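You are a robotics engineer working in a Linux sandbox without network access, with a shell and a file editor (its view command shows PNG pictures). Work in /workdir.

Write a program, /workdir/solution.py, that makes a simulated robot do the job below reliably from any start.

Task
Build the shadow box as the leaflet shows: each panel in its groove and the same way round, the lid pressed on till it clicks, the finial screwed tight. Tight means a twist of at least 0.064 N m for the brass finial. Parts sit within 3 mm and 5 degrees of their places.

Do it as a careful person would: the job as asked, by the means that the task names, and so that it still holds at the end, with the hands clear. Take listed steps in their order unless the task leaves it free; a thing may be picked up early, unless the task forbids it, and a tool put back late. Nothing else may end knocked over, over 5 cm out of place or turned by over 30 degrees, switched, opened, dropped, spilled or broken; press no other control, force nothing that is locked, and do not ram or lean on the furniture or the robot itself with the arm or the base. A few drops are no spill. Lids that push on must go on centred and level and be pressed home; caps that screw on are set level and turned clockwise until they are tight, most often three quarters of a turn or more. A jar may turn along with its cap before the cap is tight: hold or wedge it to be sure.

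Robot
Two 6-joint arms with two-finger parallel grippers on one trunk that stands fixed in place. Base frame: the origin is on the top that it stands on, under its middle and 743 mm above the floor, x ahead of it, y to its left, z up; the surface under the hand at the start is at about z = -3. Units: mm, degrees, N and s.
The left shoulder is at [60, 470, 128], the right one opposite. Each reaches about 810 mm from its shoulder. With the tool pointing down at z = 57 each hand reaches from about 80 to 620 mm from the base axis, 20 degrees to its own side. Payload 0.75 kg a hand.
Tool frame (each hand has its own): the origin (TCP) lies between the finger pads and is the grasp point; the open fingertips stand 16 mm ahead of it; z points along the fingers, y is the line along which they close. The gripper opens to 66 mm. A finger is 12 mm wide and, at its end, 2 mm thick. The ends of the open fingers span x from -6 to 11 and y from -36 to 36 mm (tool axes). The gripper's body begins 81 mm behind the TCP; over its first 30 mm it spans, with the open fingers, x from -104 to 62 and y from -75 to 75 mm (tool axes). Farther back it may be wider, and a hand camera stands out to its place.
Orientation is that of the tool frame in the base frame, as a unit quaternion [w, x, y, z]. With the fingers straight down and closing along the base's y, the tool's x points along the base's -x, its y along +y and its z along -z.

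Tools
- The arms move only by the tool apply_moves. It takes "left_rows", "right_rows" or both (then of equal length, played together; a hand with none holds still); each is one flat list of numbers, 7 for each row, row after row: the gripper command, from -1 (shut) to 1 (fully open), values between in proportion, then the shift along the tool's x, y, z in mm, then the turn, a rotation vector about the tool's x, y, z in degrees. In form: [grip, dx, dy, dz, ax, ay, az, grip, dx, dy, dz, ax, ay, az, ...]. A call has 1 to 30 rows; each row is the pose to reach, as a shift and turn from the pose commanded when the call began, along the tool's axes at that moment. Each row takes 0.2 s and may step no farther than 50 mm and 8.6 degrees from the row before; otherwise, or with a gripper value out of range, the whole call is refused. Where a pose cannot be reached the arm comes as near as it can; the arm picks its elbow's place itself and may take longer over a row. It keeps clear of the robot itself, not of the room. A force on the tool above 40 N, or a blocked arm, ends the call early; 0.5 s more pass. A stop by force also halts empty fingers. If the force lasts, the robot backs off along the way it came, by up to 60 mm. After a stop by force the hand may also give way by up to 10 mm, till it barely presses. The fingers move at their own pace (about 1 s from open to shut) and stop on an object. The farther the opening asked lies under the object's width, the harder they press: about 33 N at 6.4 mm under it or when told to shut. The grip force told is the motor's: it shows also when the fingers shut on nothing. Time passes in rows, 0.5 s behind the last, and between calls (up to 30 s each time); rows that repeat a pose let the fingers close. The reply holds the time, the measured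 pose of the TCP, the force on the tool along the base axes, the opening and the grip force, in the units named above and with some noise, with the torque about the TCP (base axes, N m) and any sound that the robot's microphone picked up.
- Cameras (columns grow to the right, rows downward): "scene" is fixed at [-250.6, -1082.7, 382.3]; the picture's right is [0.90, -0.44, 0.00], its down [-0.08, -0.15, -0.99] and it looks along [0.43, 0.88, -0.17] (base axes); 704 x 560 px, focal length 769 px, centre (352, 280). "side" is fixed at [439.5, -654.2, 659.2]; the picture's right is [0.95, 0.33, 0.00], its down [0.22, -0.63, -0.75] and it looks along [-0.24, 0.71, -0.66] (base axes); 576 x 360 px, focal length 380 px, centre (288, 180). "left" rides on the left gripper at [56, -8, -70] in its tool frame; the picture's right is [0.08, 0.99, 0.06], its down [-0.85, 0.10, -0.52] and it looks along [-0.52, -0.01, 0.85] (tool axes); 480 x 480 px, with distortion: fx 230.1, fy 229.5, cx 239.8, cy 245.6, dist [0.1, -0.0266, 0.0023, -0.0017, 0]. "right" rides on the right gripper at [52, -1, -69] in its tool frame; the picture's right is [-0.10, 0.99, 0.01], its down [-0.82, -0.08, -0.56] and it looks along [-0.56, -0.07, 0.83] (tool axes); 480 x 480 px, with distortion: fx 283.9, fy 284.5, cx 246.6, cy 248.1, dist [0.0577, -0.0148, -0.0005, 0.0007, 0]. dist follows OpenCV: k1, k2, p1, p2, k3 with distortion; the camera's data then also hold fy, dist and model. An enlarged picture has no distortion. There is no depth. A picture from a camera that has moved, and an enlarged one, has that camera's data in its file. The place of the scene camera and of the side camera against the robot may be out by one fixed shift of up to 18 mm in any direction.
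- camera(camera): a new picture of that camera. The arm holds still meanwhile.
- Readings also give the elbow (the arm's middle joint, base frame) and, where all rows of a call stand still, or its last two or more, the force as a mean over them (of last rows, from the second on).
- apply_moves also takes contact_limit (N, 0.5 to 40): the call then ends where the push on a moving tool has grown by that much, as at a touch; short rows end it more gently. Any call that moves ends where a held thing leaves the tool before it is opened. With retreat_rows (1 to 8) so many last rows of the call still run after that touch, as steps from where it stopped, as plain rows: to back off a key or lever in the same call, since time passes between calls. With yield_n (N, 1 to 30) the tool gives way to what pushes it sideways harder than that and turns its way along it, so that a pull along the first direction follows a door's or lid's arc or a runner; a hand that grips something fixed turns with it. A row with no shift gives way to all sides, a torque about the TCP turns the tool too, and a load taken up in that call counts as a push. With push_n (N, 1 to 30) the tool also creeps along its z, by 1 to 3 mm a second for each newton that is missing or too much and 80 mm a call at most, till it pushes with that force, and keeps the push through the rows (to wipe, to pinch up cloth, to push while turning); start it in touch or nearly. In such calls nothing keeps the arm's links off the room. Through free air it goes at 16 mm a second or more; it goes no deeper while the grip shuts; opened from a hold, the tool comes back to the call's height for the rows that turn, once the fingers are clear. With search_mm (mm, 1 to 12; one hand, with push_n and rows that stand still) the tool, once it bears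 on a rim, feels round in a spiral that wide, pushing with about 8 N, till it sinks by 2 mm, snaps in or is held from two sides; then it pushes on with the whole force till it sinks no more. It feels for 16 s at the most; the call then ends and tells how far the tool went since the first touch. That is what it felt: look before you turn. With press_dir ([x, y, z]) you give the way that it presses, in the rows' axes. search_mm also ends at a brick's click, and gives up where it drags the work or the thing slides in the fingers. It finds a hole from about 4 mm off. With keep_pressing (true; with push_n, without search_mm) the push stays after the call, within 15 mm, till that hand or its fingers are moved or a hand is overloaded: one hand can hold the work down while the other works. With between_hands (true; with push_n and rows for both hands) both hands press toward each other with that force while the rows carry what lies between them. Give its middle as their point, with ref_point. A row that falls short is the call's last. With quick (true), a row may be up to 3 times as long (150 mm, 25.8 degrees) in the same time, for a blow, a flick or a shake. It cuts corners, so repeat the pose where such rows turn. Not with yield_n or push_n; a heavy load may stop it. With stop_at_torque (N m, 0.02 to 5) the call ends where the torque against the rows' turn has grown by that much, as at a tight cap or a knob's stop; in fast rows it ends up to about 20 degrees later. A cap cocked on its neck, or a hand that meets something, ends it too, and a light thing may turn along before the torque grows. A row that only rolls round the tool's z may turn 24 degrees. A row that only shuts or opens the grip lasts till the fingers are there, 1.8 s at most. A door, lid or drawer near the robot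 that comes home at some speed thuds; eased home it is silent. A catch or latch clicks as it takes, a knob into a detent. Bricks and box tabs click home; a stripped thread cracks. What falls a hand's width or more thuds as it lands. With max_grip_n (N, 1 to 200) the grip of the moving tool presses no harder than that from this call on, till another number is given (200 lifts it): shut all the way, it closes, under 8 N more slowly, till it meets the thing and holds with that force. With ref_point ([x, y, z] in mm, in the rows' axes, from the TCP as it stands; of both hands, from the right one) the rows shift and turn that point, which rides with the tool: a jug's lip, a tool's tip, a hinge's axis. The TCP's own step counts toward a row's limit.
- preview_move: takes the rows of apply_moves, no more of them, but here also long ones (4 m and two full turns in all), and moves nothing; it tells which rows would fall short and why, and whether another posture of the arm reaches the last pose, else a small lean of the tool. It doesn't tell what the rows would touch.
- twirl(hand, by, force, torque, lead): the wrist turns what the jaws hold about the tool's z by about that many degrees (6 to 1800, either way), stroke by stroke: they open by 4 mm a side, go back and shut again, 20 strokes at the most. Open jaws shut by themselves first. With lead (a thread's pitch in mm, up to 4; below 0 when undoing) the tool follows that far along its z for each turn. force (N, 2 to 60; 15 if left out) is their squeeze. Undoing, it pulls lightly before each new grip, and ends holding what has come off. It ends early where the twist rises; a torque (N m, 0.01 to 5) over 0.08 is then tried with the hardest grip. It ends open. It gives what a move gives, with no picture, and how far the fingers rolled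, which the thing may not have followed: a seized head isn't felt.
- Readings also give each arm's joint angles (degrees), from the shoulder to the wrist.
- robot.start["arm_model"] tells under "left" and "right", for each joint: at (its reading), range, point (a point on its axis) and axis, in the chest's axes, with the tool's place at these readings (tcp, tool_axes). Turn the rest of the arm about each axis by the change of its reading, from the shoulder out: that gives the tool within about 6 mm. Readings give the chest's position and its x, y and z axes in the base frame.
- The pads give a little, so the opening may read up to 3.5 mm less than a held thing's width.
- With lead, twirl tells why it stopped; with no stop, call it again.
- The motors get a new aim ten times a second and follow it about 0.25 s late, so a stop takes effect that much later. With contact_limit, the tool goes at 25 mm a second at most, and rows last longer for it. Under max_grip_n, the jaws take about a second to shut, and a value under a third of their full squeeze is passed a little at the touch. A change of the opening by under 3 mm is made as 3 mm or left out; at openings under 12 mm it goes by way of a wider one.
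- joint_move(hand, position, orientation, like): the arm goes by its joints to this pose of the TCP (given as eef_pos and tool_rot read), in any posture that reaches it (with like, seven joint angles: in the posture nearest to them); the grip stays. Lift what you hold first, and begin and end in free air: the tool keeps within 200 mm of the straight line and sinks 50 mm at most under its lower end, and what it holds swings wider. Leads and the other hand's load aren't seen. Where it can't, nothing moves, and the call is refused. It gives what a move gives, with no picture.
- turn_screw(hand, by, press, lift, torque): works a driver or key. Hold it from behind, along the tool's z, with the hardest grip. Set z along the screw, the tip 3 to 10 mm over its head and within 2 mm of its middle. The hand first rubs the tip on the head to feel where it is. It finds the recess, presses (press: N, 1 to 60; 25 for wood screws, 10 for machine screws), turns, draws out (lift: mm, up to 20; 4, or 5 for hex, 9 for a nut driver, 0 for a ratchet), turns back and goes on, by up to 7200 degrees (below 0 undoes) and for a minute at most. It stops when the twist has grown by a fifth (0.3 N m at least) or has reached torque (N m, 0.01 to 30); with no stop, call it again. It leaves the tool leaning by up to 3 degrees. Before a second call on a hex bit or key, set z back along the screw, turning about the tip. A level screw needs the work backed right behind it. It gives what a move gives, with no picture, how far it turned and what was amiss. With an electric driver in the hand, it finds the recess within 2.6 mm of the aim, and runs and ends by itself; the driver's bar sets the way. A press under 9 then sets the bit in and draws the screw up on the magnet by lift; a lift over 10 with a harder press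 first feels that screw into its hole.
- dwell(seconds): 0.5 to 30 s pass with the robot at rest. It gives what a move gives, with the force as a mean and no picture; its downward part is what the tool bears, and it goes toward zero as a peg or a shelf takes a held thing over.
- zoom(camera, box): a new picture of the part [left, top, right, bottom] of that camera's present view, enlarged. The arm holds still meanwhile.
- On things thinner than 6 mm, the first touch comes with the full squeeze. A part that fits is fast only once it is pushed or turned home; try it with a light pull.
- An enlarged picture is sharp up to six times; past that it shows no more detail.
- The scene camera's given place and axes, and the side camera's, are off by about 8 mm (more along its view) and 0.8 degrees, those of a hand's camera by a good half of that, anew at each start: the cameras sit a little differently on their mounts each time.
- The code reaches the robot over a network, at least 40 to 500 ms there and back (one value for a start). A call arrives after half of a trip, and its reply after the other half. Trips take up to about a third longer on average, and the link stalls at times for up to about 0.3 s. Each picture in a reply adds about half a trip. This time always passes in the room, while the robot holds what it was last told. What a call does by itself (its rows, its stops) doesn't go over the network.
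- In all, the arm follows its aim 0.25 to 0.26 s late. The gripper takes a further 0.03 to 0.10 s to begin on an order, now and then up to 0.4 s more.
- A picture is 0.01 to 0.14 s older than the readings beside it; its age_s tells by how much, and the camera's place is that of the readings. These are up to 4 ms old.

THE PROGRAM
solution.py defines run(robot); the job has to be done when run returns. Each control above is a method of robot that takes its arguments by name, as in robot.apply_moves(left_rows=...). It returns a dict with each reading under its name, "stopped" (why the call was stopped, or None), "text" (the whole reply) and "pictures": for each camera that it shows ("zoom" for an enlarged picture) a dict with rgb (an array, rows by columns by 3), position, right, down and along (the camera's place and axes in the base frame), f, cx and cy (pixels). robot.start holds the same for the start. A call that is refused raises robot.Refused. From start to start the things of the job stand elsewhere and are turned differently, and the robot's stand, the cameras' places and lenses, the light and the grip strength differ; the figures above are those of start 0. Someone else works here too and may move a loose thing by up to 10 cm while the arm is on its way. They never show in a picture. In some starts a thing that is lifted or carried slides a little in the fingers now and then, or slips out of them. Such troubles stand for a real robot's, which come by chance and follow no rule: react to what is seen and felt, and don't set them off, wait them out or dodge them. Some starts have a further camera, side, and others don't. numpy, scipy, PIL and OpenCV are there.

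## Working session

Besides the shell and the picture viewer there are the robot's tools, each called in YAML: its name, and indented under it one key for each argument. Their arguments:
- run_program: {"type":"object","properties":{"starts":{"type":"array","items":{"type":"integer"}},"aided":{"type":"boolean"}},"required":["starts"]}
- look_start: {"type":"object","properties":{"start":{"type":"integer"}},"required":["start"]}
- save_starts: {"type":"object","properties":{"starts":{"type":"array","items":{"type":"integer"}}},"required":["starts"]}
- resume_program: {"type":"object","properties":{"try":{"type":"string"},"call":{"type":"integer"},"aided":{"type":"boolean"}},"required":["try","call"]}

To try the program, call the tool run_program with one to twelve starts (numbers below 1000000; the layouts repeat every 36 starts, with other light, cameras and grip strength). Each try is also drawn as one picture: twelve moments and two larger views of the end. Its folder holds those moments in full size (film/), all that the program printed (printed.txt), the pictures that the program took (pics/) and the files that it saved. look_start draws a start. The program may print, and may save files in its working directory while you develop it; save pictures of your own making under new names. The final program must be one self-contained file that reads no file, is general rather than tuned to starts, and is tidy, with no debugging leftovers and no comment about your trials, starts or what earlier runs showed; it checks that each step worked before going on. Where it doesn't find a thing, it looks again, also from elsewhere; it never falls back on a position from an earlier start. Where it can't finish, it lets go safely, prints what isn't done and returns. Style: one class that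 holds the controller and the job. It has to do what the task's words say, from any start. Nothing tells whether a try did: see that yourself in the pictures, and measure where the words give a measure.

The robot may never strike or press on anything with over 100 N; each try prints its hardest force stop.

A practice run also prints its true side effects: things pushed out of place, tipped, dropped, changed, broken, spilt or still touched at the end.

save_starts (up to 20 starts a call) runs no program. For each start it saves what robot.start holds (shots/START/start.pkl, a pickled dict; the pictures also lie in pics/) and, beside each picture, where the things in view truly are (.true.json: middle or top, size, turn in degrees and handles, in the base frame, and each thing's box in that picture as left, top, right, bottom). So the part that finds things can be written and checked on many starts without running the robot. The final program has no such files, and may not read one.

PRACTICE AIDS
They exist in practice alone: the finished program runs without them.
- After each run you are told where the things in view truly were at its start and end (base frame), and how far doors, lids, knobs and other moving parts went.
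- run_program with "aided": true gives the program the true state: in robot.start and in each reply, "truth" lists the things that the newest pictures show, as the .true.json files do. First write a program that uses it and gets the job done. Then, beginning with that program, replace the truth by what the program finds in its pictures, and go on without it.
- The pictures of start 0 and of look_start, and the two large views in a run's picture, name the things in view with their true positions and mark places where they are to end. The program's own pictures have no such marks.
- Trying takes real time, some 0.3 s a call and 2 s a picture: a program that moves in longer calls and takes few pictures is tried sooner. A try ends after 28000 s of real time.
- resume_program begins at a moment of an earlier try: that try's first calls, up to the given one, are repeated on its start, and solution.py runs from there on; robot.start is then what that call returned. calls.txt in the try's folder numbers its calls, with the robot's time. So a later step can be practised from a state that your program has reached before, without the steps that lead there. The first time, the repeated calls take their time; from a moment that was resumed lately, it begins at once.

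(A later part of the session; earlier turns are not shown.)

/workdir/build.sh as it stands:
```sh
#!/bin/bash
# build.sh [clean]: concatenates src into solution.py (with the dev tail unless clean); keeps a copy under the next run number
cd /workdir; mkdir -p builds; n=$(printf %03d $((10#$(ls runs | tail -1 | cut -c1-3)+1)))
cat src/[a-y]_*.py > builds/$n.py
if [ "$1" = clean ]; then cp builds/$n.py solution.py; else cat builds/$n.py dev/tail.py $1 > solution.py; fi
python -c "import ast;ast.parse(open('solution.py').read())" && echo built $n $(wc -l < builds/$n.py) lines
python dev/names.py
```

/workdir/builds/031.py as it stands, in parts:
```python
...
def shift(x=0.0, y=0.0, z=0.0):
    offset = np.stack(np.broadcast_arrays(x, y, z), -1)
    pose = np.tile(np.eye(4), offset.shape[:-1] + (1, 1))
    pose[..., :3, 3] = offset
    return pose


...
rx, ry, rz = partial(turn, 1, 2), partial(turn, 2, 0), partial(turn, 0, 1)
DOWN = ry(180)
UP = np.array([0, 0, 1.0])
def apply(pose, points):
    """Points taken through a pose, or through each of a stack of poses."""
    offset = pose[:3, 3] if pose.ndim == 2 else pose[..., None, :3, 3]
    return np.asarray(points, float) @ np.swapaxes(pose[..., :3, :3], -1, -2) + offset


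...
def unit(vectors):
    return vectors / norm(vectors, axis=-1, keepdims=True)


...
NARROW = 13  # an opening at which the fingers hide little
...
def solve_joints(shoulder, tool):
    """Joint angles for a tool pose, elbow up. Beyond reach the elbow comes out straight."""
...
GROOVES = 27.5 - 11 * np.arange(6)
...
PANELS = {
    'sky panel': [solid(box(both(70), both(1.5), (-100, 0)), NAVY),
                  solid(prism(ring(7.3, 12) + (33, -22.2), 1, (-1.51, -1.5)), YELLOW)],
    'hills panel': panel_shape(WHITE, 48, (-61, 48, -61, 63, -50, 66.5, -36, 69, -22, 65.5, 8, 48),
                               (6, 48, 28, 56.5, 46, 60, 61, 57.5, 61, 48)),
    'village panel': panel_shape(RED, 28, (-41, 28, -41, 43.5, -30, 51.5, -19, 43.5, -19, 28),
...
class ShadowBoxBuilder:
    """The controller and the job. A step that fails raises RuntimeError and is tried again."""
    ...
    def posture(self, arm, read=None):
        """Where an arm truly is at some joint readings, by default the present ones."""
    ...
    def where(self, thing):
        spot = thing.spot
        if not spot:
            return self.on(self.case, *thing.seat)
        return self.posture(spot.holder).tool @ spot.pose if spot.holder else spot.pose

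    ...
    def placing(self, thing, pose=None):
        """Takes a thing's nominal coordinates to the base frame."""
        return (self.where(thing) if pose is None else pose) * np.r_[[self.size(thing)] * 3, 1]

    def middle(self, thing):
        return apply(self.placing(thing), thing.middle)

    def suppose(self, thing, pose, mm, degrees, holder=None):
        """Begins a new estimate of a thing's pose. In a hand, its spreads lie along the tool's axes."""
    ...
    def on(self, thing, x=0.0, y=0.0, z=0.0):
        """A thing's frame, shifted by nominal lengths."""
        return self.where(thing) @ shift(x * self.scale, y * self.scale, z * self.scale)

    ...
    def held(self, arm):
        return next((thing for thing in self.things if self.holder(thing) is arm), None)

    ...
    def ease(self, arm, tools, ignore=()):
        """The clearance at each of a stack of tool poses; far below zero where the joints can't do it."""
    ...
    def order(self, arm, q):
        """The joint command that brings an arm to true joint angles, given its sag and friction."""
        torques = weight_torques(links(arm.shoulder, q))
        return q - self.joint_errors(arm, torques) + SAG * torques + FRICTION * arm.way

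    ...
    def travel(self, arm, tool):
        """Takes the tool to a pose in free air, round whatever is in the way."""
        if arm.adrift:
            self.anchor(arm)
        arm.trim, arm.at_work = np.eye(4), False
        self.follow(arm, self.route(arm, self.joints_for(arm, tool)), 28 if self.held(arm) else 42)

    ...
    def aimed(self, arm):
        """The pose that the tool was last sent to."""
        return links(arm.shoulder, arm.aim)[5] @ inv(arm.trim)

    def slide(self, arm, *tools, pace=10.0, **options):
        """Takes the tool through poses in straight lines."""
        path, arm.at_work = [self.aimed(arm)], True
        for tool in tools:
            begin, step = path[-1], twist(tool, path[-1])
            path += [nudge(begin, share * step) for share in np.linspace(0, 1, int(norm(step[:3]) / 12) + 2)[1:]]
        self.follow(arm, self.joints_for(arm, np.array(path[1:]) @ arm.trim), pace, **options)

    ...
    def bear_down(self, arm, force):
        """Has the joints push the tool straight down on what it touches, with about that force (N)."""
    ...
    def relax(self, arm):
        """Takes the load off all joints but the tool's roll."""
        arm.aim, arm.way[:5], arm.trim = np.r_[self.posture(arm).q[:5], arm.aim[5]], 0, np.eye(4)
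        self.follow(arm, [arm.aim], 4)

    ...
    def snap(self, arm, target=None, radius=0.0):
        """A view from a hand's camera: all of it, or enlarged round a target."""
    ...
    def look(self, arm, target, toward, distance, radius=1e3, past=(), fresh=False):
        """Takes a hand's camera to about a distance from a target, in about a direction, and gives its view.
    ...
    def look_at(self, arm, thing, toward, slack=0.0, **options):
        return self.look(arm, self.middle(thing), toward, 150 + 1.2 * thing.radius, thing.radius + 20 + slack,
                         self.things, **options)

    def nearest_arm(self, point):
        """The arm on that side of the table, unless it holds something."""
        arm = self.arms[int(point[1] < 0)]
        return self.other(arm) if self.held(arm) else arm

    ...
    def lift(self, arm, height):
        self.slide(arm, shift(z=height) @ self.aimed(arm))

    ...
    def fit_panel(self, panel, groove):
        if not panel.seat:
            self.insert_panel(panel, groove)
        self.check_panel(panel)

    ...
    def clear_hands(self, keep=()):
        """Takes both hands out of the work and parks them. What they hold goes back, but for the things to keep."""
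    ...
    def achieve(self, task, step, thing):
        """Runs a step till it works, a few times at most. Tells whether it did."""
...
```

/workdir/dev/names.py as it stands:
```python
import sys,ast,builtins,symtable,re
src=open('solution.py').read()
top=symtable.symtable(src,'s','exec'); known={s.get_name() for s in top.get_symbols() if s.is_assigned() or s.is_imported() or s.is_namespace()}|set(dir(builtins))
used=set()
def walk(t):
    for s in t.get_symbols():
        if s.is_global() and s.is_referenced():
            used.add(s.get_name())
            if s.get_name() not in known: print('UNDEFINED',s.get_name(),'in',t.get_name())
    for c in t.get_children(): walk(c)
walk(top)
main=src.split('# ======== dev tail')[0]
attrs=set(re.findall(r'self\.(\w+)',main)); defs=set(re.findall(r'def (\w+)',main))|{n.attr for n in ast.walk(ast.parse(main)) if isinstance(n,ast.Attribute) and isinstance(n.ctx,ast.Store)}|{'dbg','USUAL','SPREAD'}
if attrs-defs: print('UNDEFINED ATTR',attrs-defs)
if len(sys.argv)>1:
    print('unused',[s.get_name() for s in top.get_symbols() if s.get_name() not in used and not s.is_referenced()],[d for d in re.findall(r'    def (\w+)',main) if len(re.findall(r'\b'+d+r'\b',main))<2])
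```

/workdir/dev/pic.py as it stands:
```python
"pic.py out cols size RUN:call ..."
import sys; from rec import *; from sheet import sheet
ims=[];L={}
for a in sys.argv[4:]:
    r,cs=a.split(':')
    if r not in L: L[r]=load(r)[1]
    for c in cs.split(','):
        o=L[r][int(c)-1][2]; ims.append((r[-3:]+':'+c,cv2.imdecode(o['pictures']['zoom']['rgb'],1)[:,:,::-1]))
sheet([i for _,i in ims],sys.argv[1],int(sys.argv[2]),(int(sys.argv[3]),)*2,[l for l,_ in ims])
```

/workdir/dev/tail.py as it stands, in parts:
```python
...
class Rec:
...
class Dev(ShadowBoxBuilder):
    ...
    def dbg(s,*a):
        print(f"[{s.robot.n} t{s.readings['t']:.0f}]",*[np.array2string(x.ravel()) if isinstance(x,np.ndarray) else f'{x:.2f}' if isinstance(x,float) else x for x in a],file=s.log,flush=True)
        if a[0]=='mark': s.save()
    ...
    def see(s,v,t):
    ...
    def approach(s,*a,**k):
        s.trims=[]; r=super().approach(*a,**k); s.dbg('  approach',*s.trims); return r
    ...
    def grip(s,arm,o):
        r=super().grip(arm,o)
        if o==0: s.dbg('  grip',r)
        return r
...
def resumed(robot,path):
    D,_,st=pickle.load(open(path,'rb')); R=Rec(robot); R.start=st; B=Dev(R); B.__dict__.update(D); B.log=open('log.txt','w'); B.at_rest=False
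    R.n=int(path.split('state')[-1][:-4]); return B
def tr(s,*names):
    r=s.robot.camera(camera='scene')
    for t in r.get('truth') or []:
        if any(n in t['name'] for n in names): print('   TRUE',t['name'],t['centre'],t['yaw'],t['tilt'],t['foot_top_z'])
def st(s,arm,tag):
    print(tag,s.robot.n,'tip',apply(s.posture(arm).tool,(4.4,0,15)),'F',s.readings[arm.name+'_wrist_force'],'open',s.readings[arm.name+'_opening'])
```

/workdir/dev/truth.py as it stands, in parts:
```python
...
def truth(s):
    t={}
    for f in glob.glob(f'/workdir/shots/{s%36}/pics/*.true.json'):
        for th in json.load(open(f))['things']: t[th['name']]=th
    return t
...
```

```bash
cd /workdir; ls runs/031_start131/state*; tail -3 runs/031_start131/calls.txt
cat > dev/x.py <<'E'

def run(robot):
    s=resumed(robot,'/workdir/runs/031_start131/state402.pkl')
    try:
        arm=s.arms[1]; p=s.panels[5]; b=s.boards[1]
        top=s.on(b,z=16)[2,3]
        s.suppose(p,shift(-1,-49)@s.where(p),(3,3,.5),(.5,.5,3))
        s.grip(arm,30)
        print(s.see(s.look_at(arm,p,(0,-.4,1),10),p),s.middle(p))
        ends=apply(s.placing(p),[(70,0,-50),(-70,0,-50)]); near,far=ends[np.argsort(ends[:,1])]
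        d=unit(far-near); F=shift(*near)@rz(np.degrees(np.arctan2(d[1],d[0])))@shift(z=-1.5)
        best=None
        for flip in 0,180:
            tool=F@ry(-45)@rz(90)@DOWN@shift(0,-15,-3)@rz(flip)@shift(-4.4)
            print(solve_joints(arm.shoulder,tool),s.ease(arm,tool[None]@shift(z=-40),[p]),apply(inv(F)@tool,[(4.4,15,15),(4.4,-15,15)]))
            e=s.ease(arm,tool[None]@shift(z=-40),[p])[0]
            if best is None or e>best[0]: best=e,tool
        tool=best[1]; back=shift(*(-22*d))
        s.travel(arm,shift(z=60)@back@tool); s.approach(arm,shift(z=[30,15,6,0])@back@tool,15); st(s,arm,'beside')
        s.approach(arm,[shift(*(-14*d))@tool,tool],15); st(s,arm,'under'); tr(s,'clear')
        L=norm(far-near)
        for a in 12,24,38:
            s.slide(arm,shift(*(d*L*(1-np.cos(np.radians(a)))+UP*L*np.sin(np.radians(a))))@tool,pace=6); st(s,arm,a); tr(s,'clear')
        s.grip(arm,0); st(s,arm,'shut'); tr(s,'clear'); s.lift(arm,60); tr(s,'clear','slotted'); s.snap(arm); s.dbg('mark')
    except RuntimeError as e: print(e)
E
./build.sh dev/x.py; cat > v/t.py <<'E'
from off import *
tool=ry(-45)@rz(90)@DOWN@shift(0,-15,-3)
print(tool, apply(tool,[(0,15,15),(0,-15,15)]))
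E
./py v/t.py
```

```text
runs/031_start131/state402.pkl
400 843.4 s apply_moves
401 846.3 s apply_moves
402 846.5 s camera
built 032 1646 lines
[[ 0.   -0.71  0.71  8.49]
 [-1.    0.    0.   -0.  ]
 [-0.   -0.71 -0.71 12.73]
 [ 0.    0.    0.    1.  ]] [[ 8.49  0.   -8.49]
 [29.7  -0.   12.73]]
```

resume_program:
  try: "031_start131"
  call: 402
  aided: true

```text
start 131: the program ran to its end; ended at 880 s after 24 calls; force stops 0; side effects: shadow pane is still touched; picture: runs/032_start131/film.png
truly, at the start (base frame, mm): grooved case middle [366.0, 54.0, 48.0], turned 82.0 degrees; sky panel middle [445.0, 268.0, 45.0], turned 82.0 degrees; hills panel middle [437.0, -199.0, 45.0], turned 93.0 degrees; village panel middle [370.0, 278.0, 45.0], turned 82.0 degrees; forest panel middle [390.0, -202.0, 45.0], turned 93.0 degrees; stag panel middle [407.0, 273.0, 45.0], turned 82.0 degrees; clear pane middle [342.0, -204.0, 45.0], turned -88.0 degrees; gabled lid middle [268.0, -280.0, 30.0], turned 71.0 degrees; brass finial middle [245.0, 315.0, 3.0], turned -179.0 degrees; slotted board middle [366.0, -203.0, 1.0], turned -87.0 degrees; panel board middle [365.0, 279.0, 1.0], turned -98.0 degrees; shadow box leaflet middle [603.0, 54.0, 126.0], turned -94.0 degrees
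truly, at the end (base frame, mm): grooved case middle [198.0, -1.0, 48.0], turned -1.0 degrees; sky panel middle [198.0, 25.0, 54.0], turned -1.0 degrees; hills panel middle [198.0, 15.0, 54.0], turned -1.0 degrees; village panel middle [198.0, 5.0, 54.0], turned -1.0 degrees; forest panel middle [197.0, -6.0, 54.0], turned -1.0 degrees; stag panel middle [198.0, -17.0, 54.0], turned -1.0 degrees; clear pane middle [389.0, -230.0, 112.0], turned -86.0 degrees; gabled lid middle [265.0, -281.0, 30.0], turned 71.0 degrees; brass finial middle [245.0, 315.0, 3.0], turned -179.0 degrees; slotted board middle [363.0, -204.0, 1.0], turned -87.0 degrees; panel board middle [359.0, 281.0, 1.0], turned -98.0 degrees; shadow box leaflet middle [603.0, 54.0, 126.0], turned -94.0 degrees
True [ 392.5 -249.4    9.9]
[  3.6  18.  122.8  58.   56.5 139.3] [30.6] [[ 8.5  0.  -8.5]
 [29.7  0.  12.7]]
[  3.6  19.1 120.8  57.5  57.  -39.8] [30.6] [[29.7  0.  12.7]
 [ 8.5  0.  -8.5]]
beside 411 tip [ 396.1 -318.9   10.9] F [0.5, 0.3, 1.3] open 30.1
under 413 tip [ 394.4 -296.7    9.4] F [0.9, -0.3, 0.8] open 30.1
   TRUE clear pane [389.0, -251.0, 10.0] -87.0 90 [9.0, 12.0]
12 415 tip [ 395.1 -293.4   38.3] F [-0.3, -0.1, -2.2] open 30.1
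   TRUE clear pane [390.0, -249.0, 24.0] -87.0 90 [9.0, 39.0]
24 417 tip [ 394.8 -285.2   64.2] F [0.1, -0.1, -2.4] open 30.1
   TRUE clear pane [390.0, -244.0, 37.0] -87.0 90 [9.0, 65.0]
38 419 tip [ 394.2 -268.3   92.5] F [-0.6, -0.9, -2.5] open 30.1
   TRUE clear pane [390.0, -234.0, 50.0] -86.0 90 [9.0, 92.0]
shut 421 tip [ 394.3 -267.8   93.9] F [-1.1, -0.6, 0.4] open 2.1
   TRUE clear pane [389.0, -228.0, 56.0] -86.0 90 [9.0, 103.0]
   TRUE clear pane [389.0, -230.0, 112.0] -86.0 91 [63.0, 161.0]
   TRUE slotted board [363.0, -204.0, 1.0] -87.0 0 [-7.0, 9.0]
```

```bash
cd /workdir
cat > dev/x.py <<'E'

def run(robot):
    s=resumed(robot,'/workdir/runs/031_start131/state402.pkl')
    try:
        arm=s.arms[1]; p=s.panels[5]; b=s.boards[1]
        top=s.on(b,z=16)[2,3]
        s.suppose(p,shift(-1,-49)@s.where(p),(3,3,.5),(.5,.5,3))
        s.grip(arm,60)
        print(s.see(s.look_at(arm,p,(0,-.4,1),10),p),s.middle(p))
        c=s.middle(p); F=shift(c[0],c[1],top)@rz(3)@shift(50*s.scale,70*s.scale)@rz(45)@shift(-20)
        tool=F@DOWN@shift(-4.4,0,-15)
        s.travel(arm,shift(z=60)@tool); s.approach(arm,shift(z=[30,15,6,1])@tool,15); st(s,arm,'beside')
        s.bear_down(arm,4); st(s,arm,'pressed')
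        s.grip(arm,0); st(s,arm,'shut'); tr(s,'clear'); s.relax(arm)
        for i in range(2): s.lift(arm,25); st(s,arm,'up'); tr(s,'clear')
    except RuntimeError as e: print(e)
E
./build.sh dev/x.py
```

```text
built 033 1646 lines
```

resume_program:
  try: "031_start131"
  call: 402
  aided: true

```text
start 131: the program ran to its end; ended at 873 s after 17 calls; force stops 0; side effects: none; picture: runs/033_start131/film.png
truly, at the start (base frame, mm): grooved case middle [366.0, 54.0, 48.0], turned 82.0 degrees; sky panel middle [445.0, 268.0, 45.0], turned 82.0 degrees; hills panel middle [437.0, -199.0, 45.0], turned 93.0 degrees; village panel middle [370.0, 278.0, 45.0], turned 82.0 degrees; forest panel middle [390.0, -202.0, 45.0], turned 93.0 degrees; stag panel middle [407.0, 273.0, 45.0], turned 82.0 degrees; clear pane middle [342.0, -204.0, 45.0], turned -88.0 degrees; gabled lid middle [268.0, -280.0, 30.0], turned 71.0 degrees; brass finial middle [245.0, 315.0, 3.0], turned -179.0 degrees; slotted board middle [366.0, -203.0, 1.0], turned -87.0 degrees; panel board middle [365.0, 279.0, 1.0], turned -98.0 degrees; shadow box leaflet middle [603.0, 54.0, 126.0], turned -94.0 degrees
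truly, at the end (base frame, mm): grooved case middle [198.0, -1.0, 48.0], turned -1.0 degrees; sky panel middle [198.0, 25.0, 54.0], turned -1.0 degrees; hills panel middle [198.0, 15.0, 54.0], turned -1.0 degrees; village panel middle [198.0, 5.0, 54.0], turned -1.0 degrees; forest panel middle [197.0, -6.0, 54.0], turned -1.0 degrees; stag panel middle [198.0, -17.0, 54.0], turned -1.0 degrees; clear pane middle [376.0, -273.0, 10.0], turned -78.0 degrees; gabled lid middle [267.0, -282.0, 30.0], turned 70.0 degrees; brass finial middle [245.0, 315.0, 3.0], turned -179.0 degrees; slotted board middle [368.0, -208.0, 1.0], turned -89.0 degrees; shadow box leaflet middle [603.0, 54.0, 126.0], turned -94.0 degrees; panel board middle [359.0, 281.0, 1.0], turned -98.0 degrees
True [ 392.5 -248.5    9.8]
beside 411 tip [ 422.8 -193.8   10.3] F [0.1, 0.3, 1.3] open 60.0
pressed 412 tip [ 421.8 -194.3    7.9] F [0.8, 0.0, 5.7] open 60.0
shut 413 tip [ 417.6 -190.9    7.7] F [-1.9, 0.1, 4.3] open 0.0
   TRUE clear pane [377.0, -272.0, 10.0] -79.0 90 [9.0, 12.0]
up 416 tip [ 416.8 -191.6   30.7] F [0.0, -0.1, -1.9] open 0.0
   TRUE clear pane [376.0, -273.0, 10.0] -78.0 90 [9.0, 12.0]
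up 418 tip [ 417.5 -191.    56.4] F [-0.4, 0.0, -1.5] open 0.0
   TRUE clear pane [376.0, -273.0, 10.0] -78.0 90 [9.0, 12.0]
```

```bash
cd /workdir; ls runs/032_start131/state*
cat > dev/x.py <<'E'

def run(robot):
    s=resumed(robot,'/workdir/runs/032_start131/state426.pkl')
    try:
        arm=s.arms[1]; p=s.panels[5]; b=s.boards[1]
        s.slide(arm,shift(15,-130)@s.aimed(arm)); s.lift(arm,-68); s.grip(arm,30)
        s.slide(arm,shift(0,-40,-70)@s.aimed(arm),shift(0,-80,-70)@s.aimed(arm),shift(0,-80,30)@s.aimed(arm)); tr(s,'clear')
        t=[t for t in s.robot.last['truth'] if 'clear' in t['name']][0]
        s.suppose(p,shift(*t['centre'][:2],s.table+1.5)@rz(t['yaw'])@rx(-90)@shift(z=50*s.scale),(5,5,.5),(.5,.5,3))
        s.grip(arm,56)
        for x in .3,-.3: v=s.look_at(arm,p,(x,-.2,1),60); print(s.see(v,p),s.see(v,b),s.middle(p))
        s.dbg('mark')
        d=-s.where(b)[:3,0]; L=140*s.scale; c=s.middle(p)
        wall=s.on(b,95)[:3,3]; gap=(wall-c)@d-L/2; print('gap',gap)
        F=shift(*(c+d*(gap+L/2))[:2],s.table)@rz(np.degrees(np.arctan2(d[1],d[0])))
        def tool(x,z): return F@shift(x,0,z)@ry(-9)@rz(180)@DOWN@shift(-9.3,0,-15)
        print(solve_joints(arm.shoulder,tool(-L-gap-6,1)))
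        s.travel(arm,tool(-L-gap-6,60)); s.approach(arm,[tool(-L-gap-6,z) for z in (30,15,6,2)],15); s.bear_down(arm,3); st(s,arm,'beside')
        s.slide(arm,shift(*d*(gap+6+8))@s.aimed(arm),pace=4); st(s,arm,'pushed'); tr(s,'clear','slotted')
        for A in (5,10,15),(22,30,37,45),(52,60,68,75),(82,88,93):
            s.slide(arm,*[tool(8+min(a,60)/4-(L-a/40)*np.cos(np.radians(a)),(L-a/40)*np.sin(np.radians(a))) for a in A],pace=5); st(s,arm,A[-1]); tr(s,'clear','slotted')
        s.lift(arm,40); tr(s,'clear')
    except RuntimeError as e: print(e)
E
./build.sh dev/x.py
```

```text
runs/032_start131/state426.pkl
built 034 1646 lines
```

resume_program:
  try: "032_start131"
  call: 426
  aided: true

```text
start 131: the program ran to its end; ended at 929 s after 22 calls; force stops 0; side effects: shadow left is still touched; picture: runs/034_start131/film.png
truly, at the start (base frame, mm): grooved case middle [366.0, 54.0, 48.0], turned 82.0 degrees; sky panel middle [445.0, 268.0, 45.0], turned 82.0 degrees; hills panel middle [437.0, -199.0, 45.0], turned 93.0 degrees; village panel middle [370.0, 278.0, 45.0], turned 82.0 degrees; forest panel middle [390.0, -202.0, 45.0], turned 93.0 degrees; stag panel middle [407.0, 273.0, 45.0], turned 82.0 degrees; clear pane middle [342.0, -204.0, 45.0], turned -88.0 degrees; gabled lid middle [268.0, -280.0, 30.0], turned 71.0 degrees; brass finial middle [245.0, 315.0, 3.0], turned -179.0 degrees; slotted board middle [366.0, -203.0, 1.0], turned -87.0 degrees; panel board middle [365.0, 279.0, 1.0], turned -98.0 degrees; shadow box leaflet middle [603.0, 54.0, 126.0], turned -94.0 degrees
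truly, at the end (base frame, mm): grooved case middle [198.0, -1.0, 48.0], turned -1.0 degrees; sky panel middle [198.0, 25.0, 54.0], turned -1.0 degrees; hills panel middle [198.0, 15.0, 54.0], turned -1.0 degrees; village panel middle [198.0, 5.0, 54.0], turned -1.0 degrees; forest panel middle [197.0, -6.0, 54.0], turned -1.0 degrees; stag panel middle [198.0, -17.0, 54.0], turned -1.0 degrees; clear pane middle [403.0, -373.0, -5.0], turned -87.0 degrees; gabled lid middle [265.0, -281.0, 30.0], turned 71.0 degrees; brass finial middle [245.0, 315.0, 3.0], turned -179.0 degrees; slotted board middle [363.0, -203.0, 1.0], turned -87.0 degrees; panel board middle [359.0, 281.0, 1.0], turned -98.0 degrees; shadow box leaflet middle [603.0, 54.0, 126.0], turned -94.0 degrees; two-hook tree half middle [401.0, -741.0, 101.0], turned -90.0 degrees
   TRUE clear pane [403.0, -373.0, -5.0] -87.0 90 [-7.0, -4.0]
True True [ 407.1 -370.8   -4.4]
True True [ 406.6 -370.5   -5. ]
gap -329.4629834012314
[ 32.3  21.  106.2  -9.3  57.6 -55.5]
beside 448 tip [ 403.7 -292.4    8.7] F [-7.5, -4.3, 32.8] open 58.0
out of reach for the right arm
```

```bash
cd /workdir && f=$(ls runs/034_start131/state*); echo $f
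cat > dev/x.py <<E

def run(robot):
    s=resumed(robot,'/workdir/$f')
    try:
        arm=s.arms[1]; p=s.panels[5]; b=s.boards[1]
        d=s.where(b)[:3,0]; L=140*s.scale; c=s.middle(p)
        wall=s.on(b,-95)[:3,3]; gap=(wall-c)@d-L/2; print('gap',gap)
        F=shift(*(c+d*(gap+L/2))[:2],s.table)@rz(np.degrees(np.arctan2(d[1],d[0])))
        def tool(x,z): return F@shift(x,0,z)@ry(-9)@rz(180)@DOWN@shift(-9.3,0,-15)
        print(solve_joints(arm.shoulder,tool(-L-gap-6,1)))
        s.travel(arm,tool(-L-gap-6,60)); s.approach(arm,[tool(-L-gap-6,z) for z in (30,15,6,2)],15); s.bear_down(arm,3); st(s,arm,'beside')
        s.slide(arm,shift(*d*(gap+6+8))@s.aimed(arm),pace=4); st(s,arm,'pushed'); tr(s,'clear','slotted')
        for A in (5,10,15),(22,30,37,45),(52,60,68,75),(82,88,93):
            s.slide(arm,*[tool(8+min(a,60)/4-(L-a/40)*np.cos(np.radians(a)),(L-a/40)*np.sin(np.radians(a))) for a in A],pace=5); st(s,arm,A[-1]); tr(s,'clear','slotted')
        s.lift(arm,40); tr(s,'clear')
    except RuntimeError as e: print(e)
E
./build.sh dev/x.py
```

```text
runs/034_start131/state442.pkl
built 035 1646 lines
```

resume_program:
  try: "034_start131"
  call: 442
  aided: true

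```text
start 131: the program ran to its end; ended at 946 s after 18 calls; force stops 0; side effects: none; picture: runs/035_start131/film.png
truly, at the start (base frame, mm): grooved case middle [366.0, 54.0, 48.0], turned 82.0 degrees; sky panel middle [445.0, 268.0, 45.0], turned 82.0 degrees; hills panel middle [437.0, -199.0, 45.0], turned 93.0 degrees; village panel middle [370.0, 278.0, 45.0], turned 82.0 degrees; forest panel middle [390.0, -202.0, 45.0], turned 93.0 degrees; stag panel middle [407.0, 273.0, 45.0], turned 82.0 degrees; clear pane middle [342.0, -204.0, 45.0], turned -88.0 degrees; gabled lid middle [268.0, -280.0, 30.0], turned 71.0 degrees; brass finial middle [245.0, 315.0, 3.0], turned -179.0 degrees; slotted board middle [366.0, -203.0, 1.0], turned -87.0 degrees; panel board middle [365.0, 279.0, 1.0], turned -98.0 degrees; shadow box leaflet middle [603.0, 54.0, 126.0], turned -94.0 degrees
truly, at the end (base frame, mm): grooved case middle [198.0, -1.0, 48.0], turned -1.0 degrees; sky panel middle [198.0, 25.0, 54.0], turned -1.0 degrees; hills panel middle [198.0, 15.0, 54.0], turned -1.0 degrees; village panel middle [198.0, 5.0, 54.0], turned -1.0 degrees; forest panel middle [197.0, -6.0, 54.0], turned -1.0 degrees; stag panel middle [198.0, -17.0, 54.0], turned -1.0 degrees; clear pane middle [403.0, -353.0, -5.0], turned -87.0 degrees; gabled lid middle [265.0, -277.0, 30.0], turned 72.0 degrees; brass finial middle [245.0, 315.0, 3.0], turned -179.0 degrees; slotted board middle [363.0, -198.0, 1.0], turned -87.0 degrees; panel board middle [359.0, 281.0, 1.0], turned -98.0 degrees; shadow box leaflet middle [603.0, 54.0, 126.0], turned -94.0 degrees
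gap 14.102002628629236
[ -2.6  13.7 118.1  11.8  49.7  76.6]
beside 448 tip [ 409.8 -447.8   -6.4] F [0.8, -0.7, 3.6] open 55.9
pushed 449 tip [ 409.3 -427.    -6.7] F [0.4, -4.2, 3.9] open 55.4
   TRUE clear pane [403.0, -357.0, -5.0] -87.0 90 [-7.0, -4.0]
   TRUE slotted board [363.0, -202.0, 1.0] -87.0 0 [-7.0, 9.0]
15 451 tip [ 407.7 -411.8   25.5] F [1.3, -0.3, -1.6] open 55.9
   TRUE clear pane [403.0, -353.0, -5.0] -87.0 90 [-7.0, -4.0]
   TRUE slotted board [363.0, -198.0, 1.0] -87.0 0 [-7.0, 9.0]
45 453 tip [ 406.4 -368.4   84.8] F [0.0, -0.2, -1.9] open 55.9
   TRUE clear pane [403.0, -353.0, -5.0] -87.0 90 [-7.0, -4.0]
   TRUE slotted board [363.0, -198.0, 1.0] -87.0 0 [-7.0, 9.0]
75 455 tip [ 402.8 -306.2  119.8] F [-2.6, -1.5, -1.0] open 55.9
   TRUE clear pane [403.0, -353.0, -5.0] -87.0 90 [-7.0, -4.0]
   TRUE slotted board [363.0, -198.0, 1.0] -87.0 0 [-7.0, 9.0]
93 457 tip [ 400.4 -265.3  123.9] F [-2.3, -2.2, -0.4] open 55.9
   TRUE clear pane [403.0, -353.0, -5.0] -87.0 90 [-7.0, -4.0]
   TRUE slotted board [363.0, -198.0, 1.0] -87.0 0 [-7.0, 9.0]
   TRUE clear pane [403.0, -353.0, -5.0] -87.0 90 [-7.0, -4.0]
```

```bash
cd /workdir && python - <<'E'
s=open('dev/x.py').read()
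a=s.index("        for A in (5"); b=s.index("        s.lift(arm,40)")
s=s[:a]+"""        A=np.r_[3:90:5,93]
        s.slide(arm,*[tool(6+min(a,70)/3-(L-a/30)*np.cos(np.radians(a)),(L-a/30)*np.sin(np.radians(a))) for a in A],pace=14); st(s,arm,A[-1]); tr(s,'clear','slotted')
"""+s[b:]
s=s.replace('ry(-9)','ry(-12)')
open('dev/x.py','w').write(s)
E
./build.sh dev/x.py
```

```text
built 036 1646 lines
```

resume_program:
  try: "034_start131"
  call: 442
  aided: true

```text
start 131: the program ran to its end; ended at 938 s after 13 calls; force stops 0; side effects: none; picture: runs/036_start131/film.png
truly, at the start (base frame, mm): grooved case middle [366.0, 54.0, 48.0], turned 82.0 degrees; sky panel middle [445.0, 268.0, 45.0], turned 82.0 degrees; hills panel middle [437.0, -199.0, 45.0], turned 93.0 degrees; village panel middle [370.0, 278.0, 45.0], turned 82.0 degrees; forest panel middle [390.0, -202.0, 45.0], turned 93.0 degrees; stag panel middle [407.0, 273.0, 45.0], turned 82.0 degrees; clear pane middle [342.0, -204.0, 45.0], turned -88.0 degrees; gabled lid middle [268.0, -280.0, 30.0], turned 71.0 degrees; brass finial middle [245.0, 315.0, 3.0], turned -179.0 degrees; slotted board middle [366.0, -203.0, 1.0], turned -87.0 degrees; panel board middle [365.0, 279.0, 1.0], turned -98.0 degrees; shadow box leaflet middle [603.0, 54.0, 126.0], turned -94.0 degrees
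truly, at the end (base frame, mm): grooved case middle [198.0, -1.0, 48.0], turned -1.0 degrees; sky panel middle [198.0, 25.0, 54.0], turned -1.0 degrees; hills panel middle [198.0, 15.0, 54.0], turned -1.0 degrees; village panel middle [198.0, 5.0, 54.0], turned -1.0 degrees; forest panel middle [197.0, -6.0, 54.0], turned -1.0 degrees; stag panel middle [198.0, -17.0, 54.0], turned -1.0 degrees; clear pane middle [405.0, -355.0, -5.0], turned -88.0 degrees; gabled lid middle [265.0, -277.0, 30.0], turned 72.0 degrees; brass finial middle [245.0, 315.0, 3.0], turned -179.0 degrees; slotted board middle [363.0, -198.0, 1.0], turned -87.0 degrees; panel board middle [359.0, 281.0, 1.0], turned -98.0 degrees; shadow box leaflet middle [603.0, 54.0, 126.0], turned -94.0 degrees
gap 14.102002628629236
[ -4.4  14.2 118.   15.5  50.5  72.4]
beside 448 tip [ 410.3 -448.2   -6. ] F [-0.6, -0.9, 5.0] open 55.7
pushed 449 tip [ 410.  -423.1   -5.9] F [2.7, -2.0, 0.8] open 55.9
   TRUE clear pane [405.0, -355.0, -5.0] -88.0 90 [-7.0, -4.0]
   TRUE slotted board [363.0, -199.0, 1.0] -87.0 0 [-7.0, 9.0]
93 452 tip [ 399.6 -257.9  122.2] F [-2.8, -0.6, -0.4] open 55.9
   TRUE clear pane [405.0, -355.0, -5.0] -88.0 90 [-7.0, -4.0]
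   TRUE slotted board [363.0, -198.0, 1.0] -87.0 0 [-7.0, 9.0]
   TRUE clear pane [405.0, -355.0, -5.0] -88.0 90 [-7.0, -4.0]
```

```bash
cd /workdir && python - <<'E'
s=open('dev/x.py').read()
s=s.replace("ry(-12)@rz(180)@DOWN@shift(-9.3,0,-15)","ry(-6)@rz(90)@DOWN@shift(0,-28,-15)@rz(180)@shift(-4.4)")
s=s.replace("""        A=np.r_[3:90:5,93]
        s.slide""","""        for A in (np.r_[2:22:4],np.r_[22:90:5,93]): s.slide""")
open('dev/x.py','w').write(s)
E
./build.sh dev/x.py
```

```text
built 037 1646 lines
```

resume_program:
  try: "034_start131"
  call: 442
  aided: true

```text
start 131: the program ran to its end; ended at 944 s after 18 calls; force stops 0; side effects: none; picture: runs/037_start131/film.png
truly, at the start (base frame, mm): grooved case middle [366.0, 54.0, 48.0], turned 82.0 degrees; sky panel middle [445.0, 268.0, 45.0], turned 82.0 degrees; hills panel middle [437.0, -199.0, 45.0], turned 93.0 degrees; village panel middle [370.0, 278.0, 45.0], turned 82.0 degrees; forest panel middle [390.0, -202.0, 45.0], turned 93.0 degrees; stag panel middle [407.0, 273.0, 45.0], turned 82.0 degrees; clear pane middle [342.0, -204.0, 45.0], turned -88.0 degrees; gabled lid middle [268.0, -280.0, 30.0], turned 71.0 degrees; brass finial middle [245.0, 315.0, 3.0], turned -179.0 degrees; slotted board middle [366.0, -203.0, 1.0], turned -87.0 degrees; panel board middle [365.0, 279.0, 1.0], turned -98.0 degrees; shadow box leaflet middle [603.0, 54.0, 126.0], turned -94.0 degrees
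truly, at the end (base frame, mm): grooved case middle [198.0, -1.0, 48.0], turned -1.0 degrees; sky panel middle [198.0, 25.0, 54.0], turned -1.0 degrees; hills panel middle [198.0, 15.0, 54.0], turned -1.0 degrees; village panel middle [198.0, 5.0, 54.0], turned -1.0 degrees; forest panel middle [197.0, -6.0, 54.0], turned -1.0 degrees; stag panel middle [198.0, -17.0, 54.0], turned -1.0 degrees; clear pane middle [404.0, -349.0, -5.0], turned -86.0 degrees; gabled lid middle [264.0, -273.0, 30.0], turned 73.0 degrees; brass finial middle [245.0, 315.0, 3.0], turned -179.0 degrees; slotted board middle [361.0, -193.0, 1.0], turned -86.0 degrees; panel board middle [359.0, 281.0, 1.0], turned -98.0 degrees; shadow box leaflet middle [603.0, 54.0, 126.0], turned -94.0 degrees
gap 14.102002628629236
[  5.2  13.4 117.1   7.9  49.5  -3. ]
beside 451 tip [ 407.5 -415.1   -4.4] F [0.9, 0.0, 4.9] open 55.9
pushed 452 tip [ 406.3 -394.1   -4.4] F [-2.0, -2.6, 2.4] open 56.6
   TRUE clear pane [403.0, -358.0, -5.0] -87.0 90 [-7.0, -4.0]
   TRUE slotted board [363.0, -203.0, 1.0] -87.0 0 [-7.0, 9.0]
18 454 tip [ 407.7 -379.5   36.4] F [1.2, -0.9, -2.0] open 56.1
   TRUE clear pane [404.0, -347.0, 15.0] -87.0 90 [-7.0, 37.0]
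   TRUE slotted board [361.0, -194.0, 1.0] -87.0 0 [-7.0, 9.0]
93 457 tip [ 398.2 -226.2  126.7] F [-2.7, -2.1, -0.4] open 55.9
   TRUE clear pane [404.0, -349.0, -5.0] -86.0 90 [-7.0, -4.0]
   TRUE slotted board [361.0, -193.0, 1.0] -86.0 0 [-7.0, 9.0]
   TRUE clear pane [404.0, -349.0, -5.0] -86.0 90 [-7.0, -4.0]
```

```bash
cd /workdir && python - <<'E'
s=open('dev/x.py').read()
s=s.replace("def tool(x,z): return F@shift(x,0,z)@ry(-6)","def tool(x,z,t=5): return F@shift(x,0,z)@ry(-t)")
a=s.index("        for A in (np"); b=s.index("    except")
s=s[:a]+"""        s.slide(arm,*[tool(6+a/2.5-L*np.cos(np.radians(a)),L*np.sin(np.radians(a)),5+max(a-4,0)*1.2) for a in np.r_[2:39:4]],pace=14); st(s,arm,'arc'); tr(s,'clear','slotted'); s.snap(arm,s.posture(arm).tool[:3,3],80)
        s.grip(arm,0); st(s,arm,'shut'); s.lift(arm,40); tr(s,'clear')
"""+s[b:]
s=s.replace('s.bear_down(arm,3)','s.bear_down(arm,8)').replace('gap+6+8','gap+6+11')
open('dev/x.py','w').write(s)
E
./build.sh dev/x.py
```

```text
built 038 1646 lines
```

resume_program:
  try: "034_start131"
  call: 442
  aided: true

```text
start 131: the program ran to its end; ended at 942 s after 17 calls; force stops 0; side effects: none; picture: runs/038_start131/film.png
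truly, at the start (base frame, mm): grooved case middle [366.0, 54.0, 48.0], turned 82.0 degrees; sky panel middle [445.0, 268.0, 45.0], turned 82.0 degrees; hills panel middle [437.0, -199.0, 45.0], turned 93.0 degrees; village panel middle [370.0, 278.0, 45.0], turned 82.0 degrees; forest panel middle [390.0, -202.0, 45.0], turned 93.0 degrees; stag panel middle [407.0, 273.0, 45.0], turned 82.0 degrees; clear pane middle [342.0, -204.0, 45.0], turned -88.0 degrees; gabled lid middle [268.0, -280.0, 30.0], turned 71.0 degrees; brass finial middle [245.0, 315.0, 3.0], turned -179.0 degrees; slotted board middle [366.0, -203.0, 1.0], turned -87.0 degrees; panel board middle [365.0, 279.0, 1.0], turned -98.0 degrees; shadow box leaflet middle [603.0, 54.0, 126.0], turned -94.0 degrees
truly, at the end (base frame, mm): grooved case middle [198.0, -1.0, 48.0], turned -1.0 degrees; sky panel middle [198.0, 25.0, 54.0], turned -1.0 degrees; hills panel middle [198.0, 15.0, 54.0], turned -1.0 degrees; village panel middle [198.0, 5.0, 54.0], turned -1.0 degrees; forest panel middle [197.0, -6.0, 54.0], turned -1.0 degrees; stag panel middle [198.0, -17.0, 54.0], turned -1.0 degrees; clear pane middle [403.0, -351.0, -5.0], turned -87.0 degrees; gabled lid middle [263.0, -274.0, 30.0], turned 72.0 degrees; brass finial middle [245.0, 315.0, 3.0], turned -179.0 degrees; slotted board middle [361.0, -195.0, 1.0], turned -87.0 degrees; panel board middle [359.0, 281.0, 1.0], turned -98.0 degrees; two-hook tree half middle [401.0, -741.0, 101.0], turned -90.0 degrees; four-hook tree half middle [479.0, -762.0, 96.0], turned -90.0 degrees; tree board middle [440.0, -746.0, 1.0], turned -90.0 degrees
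gap 14.102002628629236
[  5.8  13.4 117.1   6.6  49.4  -1.6]
beside 450 tip [ 406.5 -415.2   -5.3] F [1.1, 0.5, 8.3] open 55.7
pushed 451 tip [ 407.3 -399.2   -5.5] F [-4.4, -8.0, 9.5] open 57.3
   TRUE clear pane [403.0, -364.0, -5.0] -88.0 90 [-7.0, -4.0]
   TRUE slotted board [363.0, -204.0, 1.0] -87.0 0 [-7.0, 9.0]
arc 453 tip [ 405.5 -354.3   95.2] F [-2.4, 0.2, -0.1] open 55.9
   TRUE clear pane [403.0, -351.0, -5.0] -87.0 90 [-7.0, -4.0]
   TRUE slotted board [361.0, -195.0, 1.0] -87.0 0 [-7.0, 9.0]
shut 457 tip [ 406.5 -354.    96.1] F [-1.7, -0.1, 0.5] open 0.0
   TRUE clear pane [403.0, -351.0, -5.0] -87.0 90 [-7.0, -4.0]
```

```bash
cd /workdir; grep see runs/034_start131/log.txt; ./py dev/pic.py v/a.png 3 480 034_start131:13,16 030_start124:158
```

```text
[438 t906]   see 438 r clear pane 0.93 100 [ 4.2  2.1 -0.   0.   0.   0.1] misfit 0.10
[438 t906]   see 438 r right board 0.65 148 [-0.1 -0.9 -0.3  0.   0.  -0. ] misfit 9.69
[442 t914]   see 442 r clear pane 0.60 151 [-0.5  0.4 -0.5 -0.  -0.1  0. ] misfit 1.67
[442 t914]   see 442 r right board 0.61 161 [ 0.  -0.4 -0.1  0.   0.  -0. ] misfit 6.10Traceback (most recent call last):
  File "/workdir/dev/pic.py", line 8, in <module>
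    o=L[r][int(c)-1][2]; ims.append((r[-3:]+':'+c,cv2.imdecode(o['pictures']['zoom']['rgb'],1)[:,:,::-1]))
                                                               ~~~~~~~~~~~~~^^^^^^^^
KeyError: 'zoom'
```

View /workdir/v/a.png

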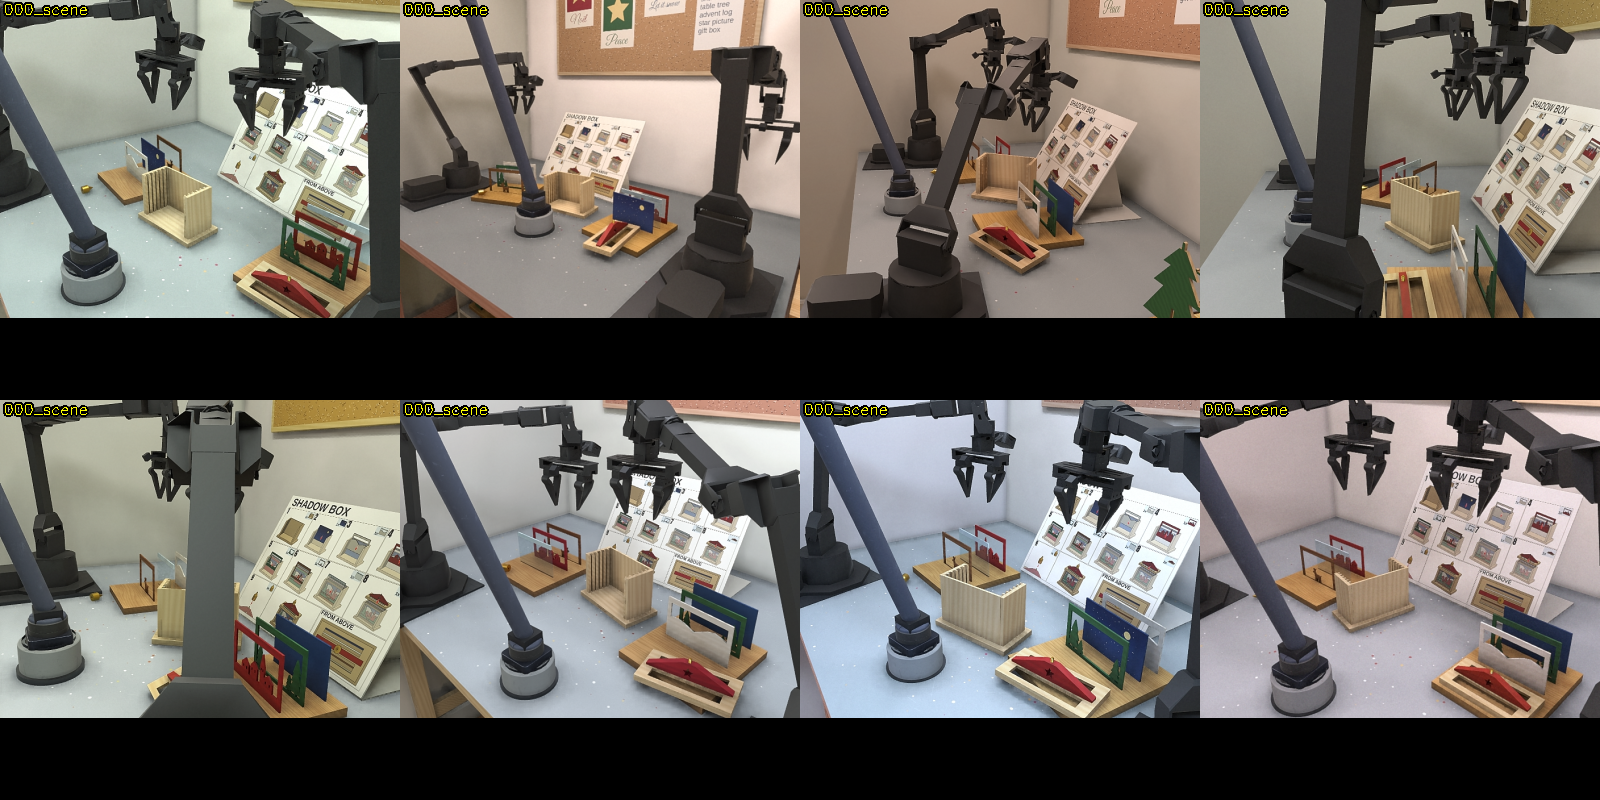

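```bash
cd /workdir && rm v/a.png; ./py dev/pic.py v/a.png 3 480 034_start131:12,16 030_start124:158
```

```text
(no output)
```

View /workdir/v/a.png

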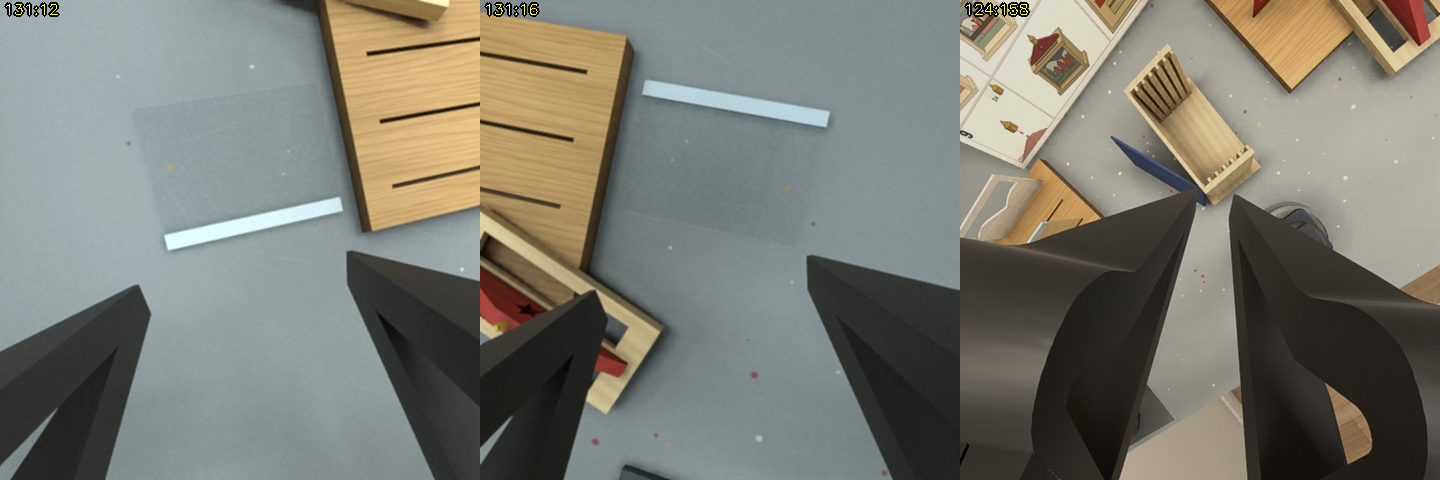

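```bash
cd /workdir && cat > dev/drop.py <<'E'

# ======== dev: lets panels fall at random moments
DROPS={}
_send=ShadowBoxBuilder.send
def dropping(s,arm,poses,**o):
    t=s.held(arm)
    if t is None or t.name not in DROPS or arm.opening: return _send(s,arm,poses,**o)
    k=DROPS[t.name]
    if k>=len(poses):
        DROPS[t.name]-=len(poses); return _send(s,arm,poses,**o)
    del DROPS[t.name]
    batch=poses[np.minimum(np.arange(k+2),len(poses)-1)]; 
    if len(batch)>28: _send(s,arm,batch[:-20]); batch=batch[-20:]
    steps=inv(arm.command)@batch; g=np.full(len(batch),-1.); g[-2:]=-.7
    rows=np.c_[g,steps[:,:3,3],Rotation.from_matrix(steps[:,:3,:3]).as_rotvec(degrees=True)]
    s.robot.apply_moves(**{arm.name+'_rows':rows.ravel().tolist()}); arm.command=batch[-1]
    s.readings=s.robot.apply_moves(**{arm.name+'_rows':[-1.,0,0,0,0,0,0]*2}); s.at_rest=False
    q=solve_joints(arm.shoulder,arm.command); arm.aim=2*q-s.order(arm,q); arm.trim=np.eye(4)
    s.dbg('DROP',t.name,s.middle(t),s.readings[arm.name+'_opening'])
    if s.readings[arm.name+'_opening']>.5: raise RuntimeError('dev: caught again')
    raise RuntimeError('dev drop')
def plan_drops(robot):
    g=np.random.default_rng(int(abs(sum(robot.start['left_wrist_force'])*1000+robot.start['left_eef_pos'][0]*10)))
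    for n in PANELS: DROPS[n]=int(g.integers(6,13) if g.random()<.4 else g.integers(13,42))
E
cat dev/drop.py > dev/x.py; cat >> dev/x.py <<'E'
def run(robot):
    s=Dev(Rec(robot)); s.log=open('log.txt','w'); s.truth={}; plan_drops(robot)
    if not (s.achieve('a',s.calibrate,None) and s.achieve('b',s.find_parts,None) and s.achieve('c',s.place_case,s.case)): return
    for p,g in zip(s.panels,GROOVES):
        try:
            try: s.fit_panel(p,g); continue
            except RuntimeError as e:
                if 'dev drop' not in str(e): s.clear_hands(); continue
            at=s.middle(p); s.clear_hands(); p.spot=None; place=np.r_[at[:2],30]; arm=s.nearest_arm(place); s.grip(arm,NARROW)
            a0=s.random.uniform(0,90)
            V=[s.look(arm,place,(rz(a0+a)@rx(24))[:3,2],370,past=s.things) for a in (0,90,180,270)]
            t=s.truth[p.name]; print(p.name[:5],at.round(),np.round(np.array(t['centre'])-[at[0],at[1],s.table]),t['tilt'])
            for v in V: v.features=v.features.astype(np.float16)
            pickle.dump(({k:v for k,v in s.__dict__.items() if k not in('robot','log','survey','lastfit','out')},(p,V,at),s.robot.start),open(f'drop{s.robot.n}.pkl','wb'))
        except RuntimeError as e: print(e)
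E
./build.sh dev/x.py
```

```text
built 039 1646 lines
```

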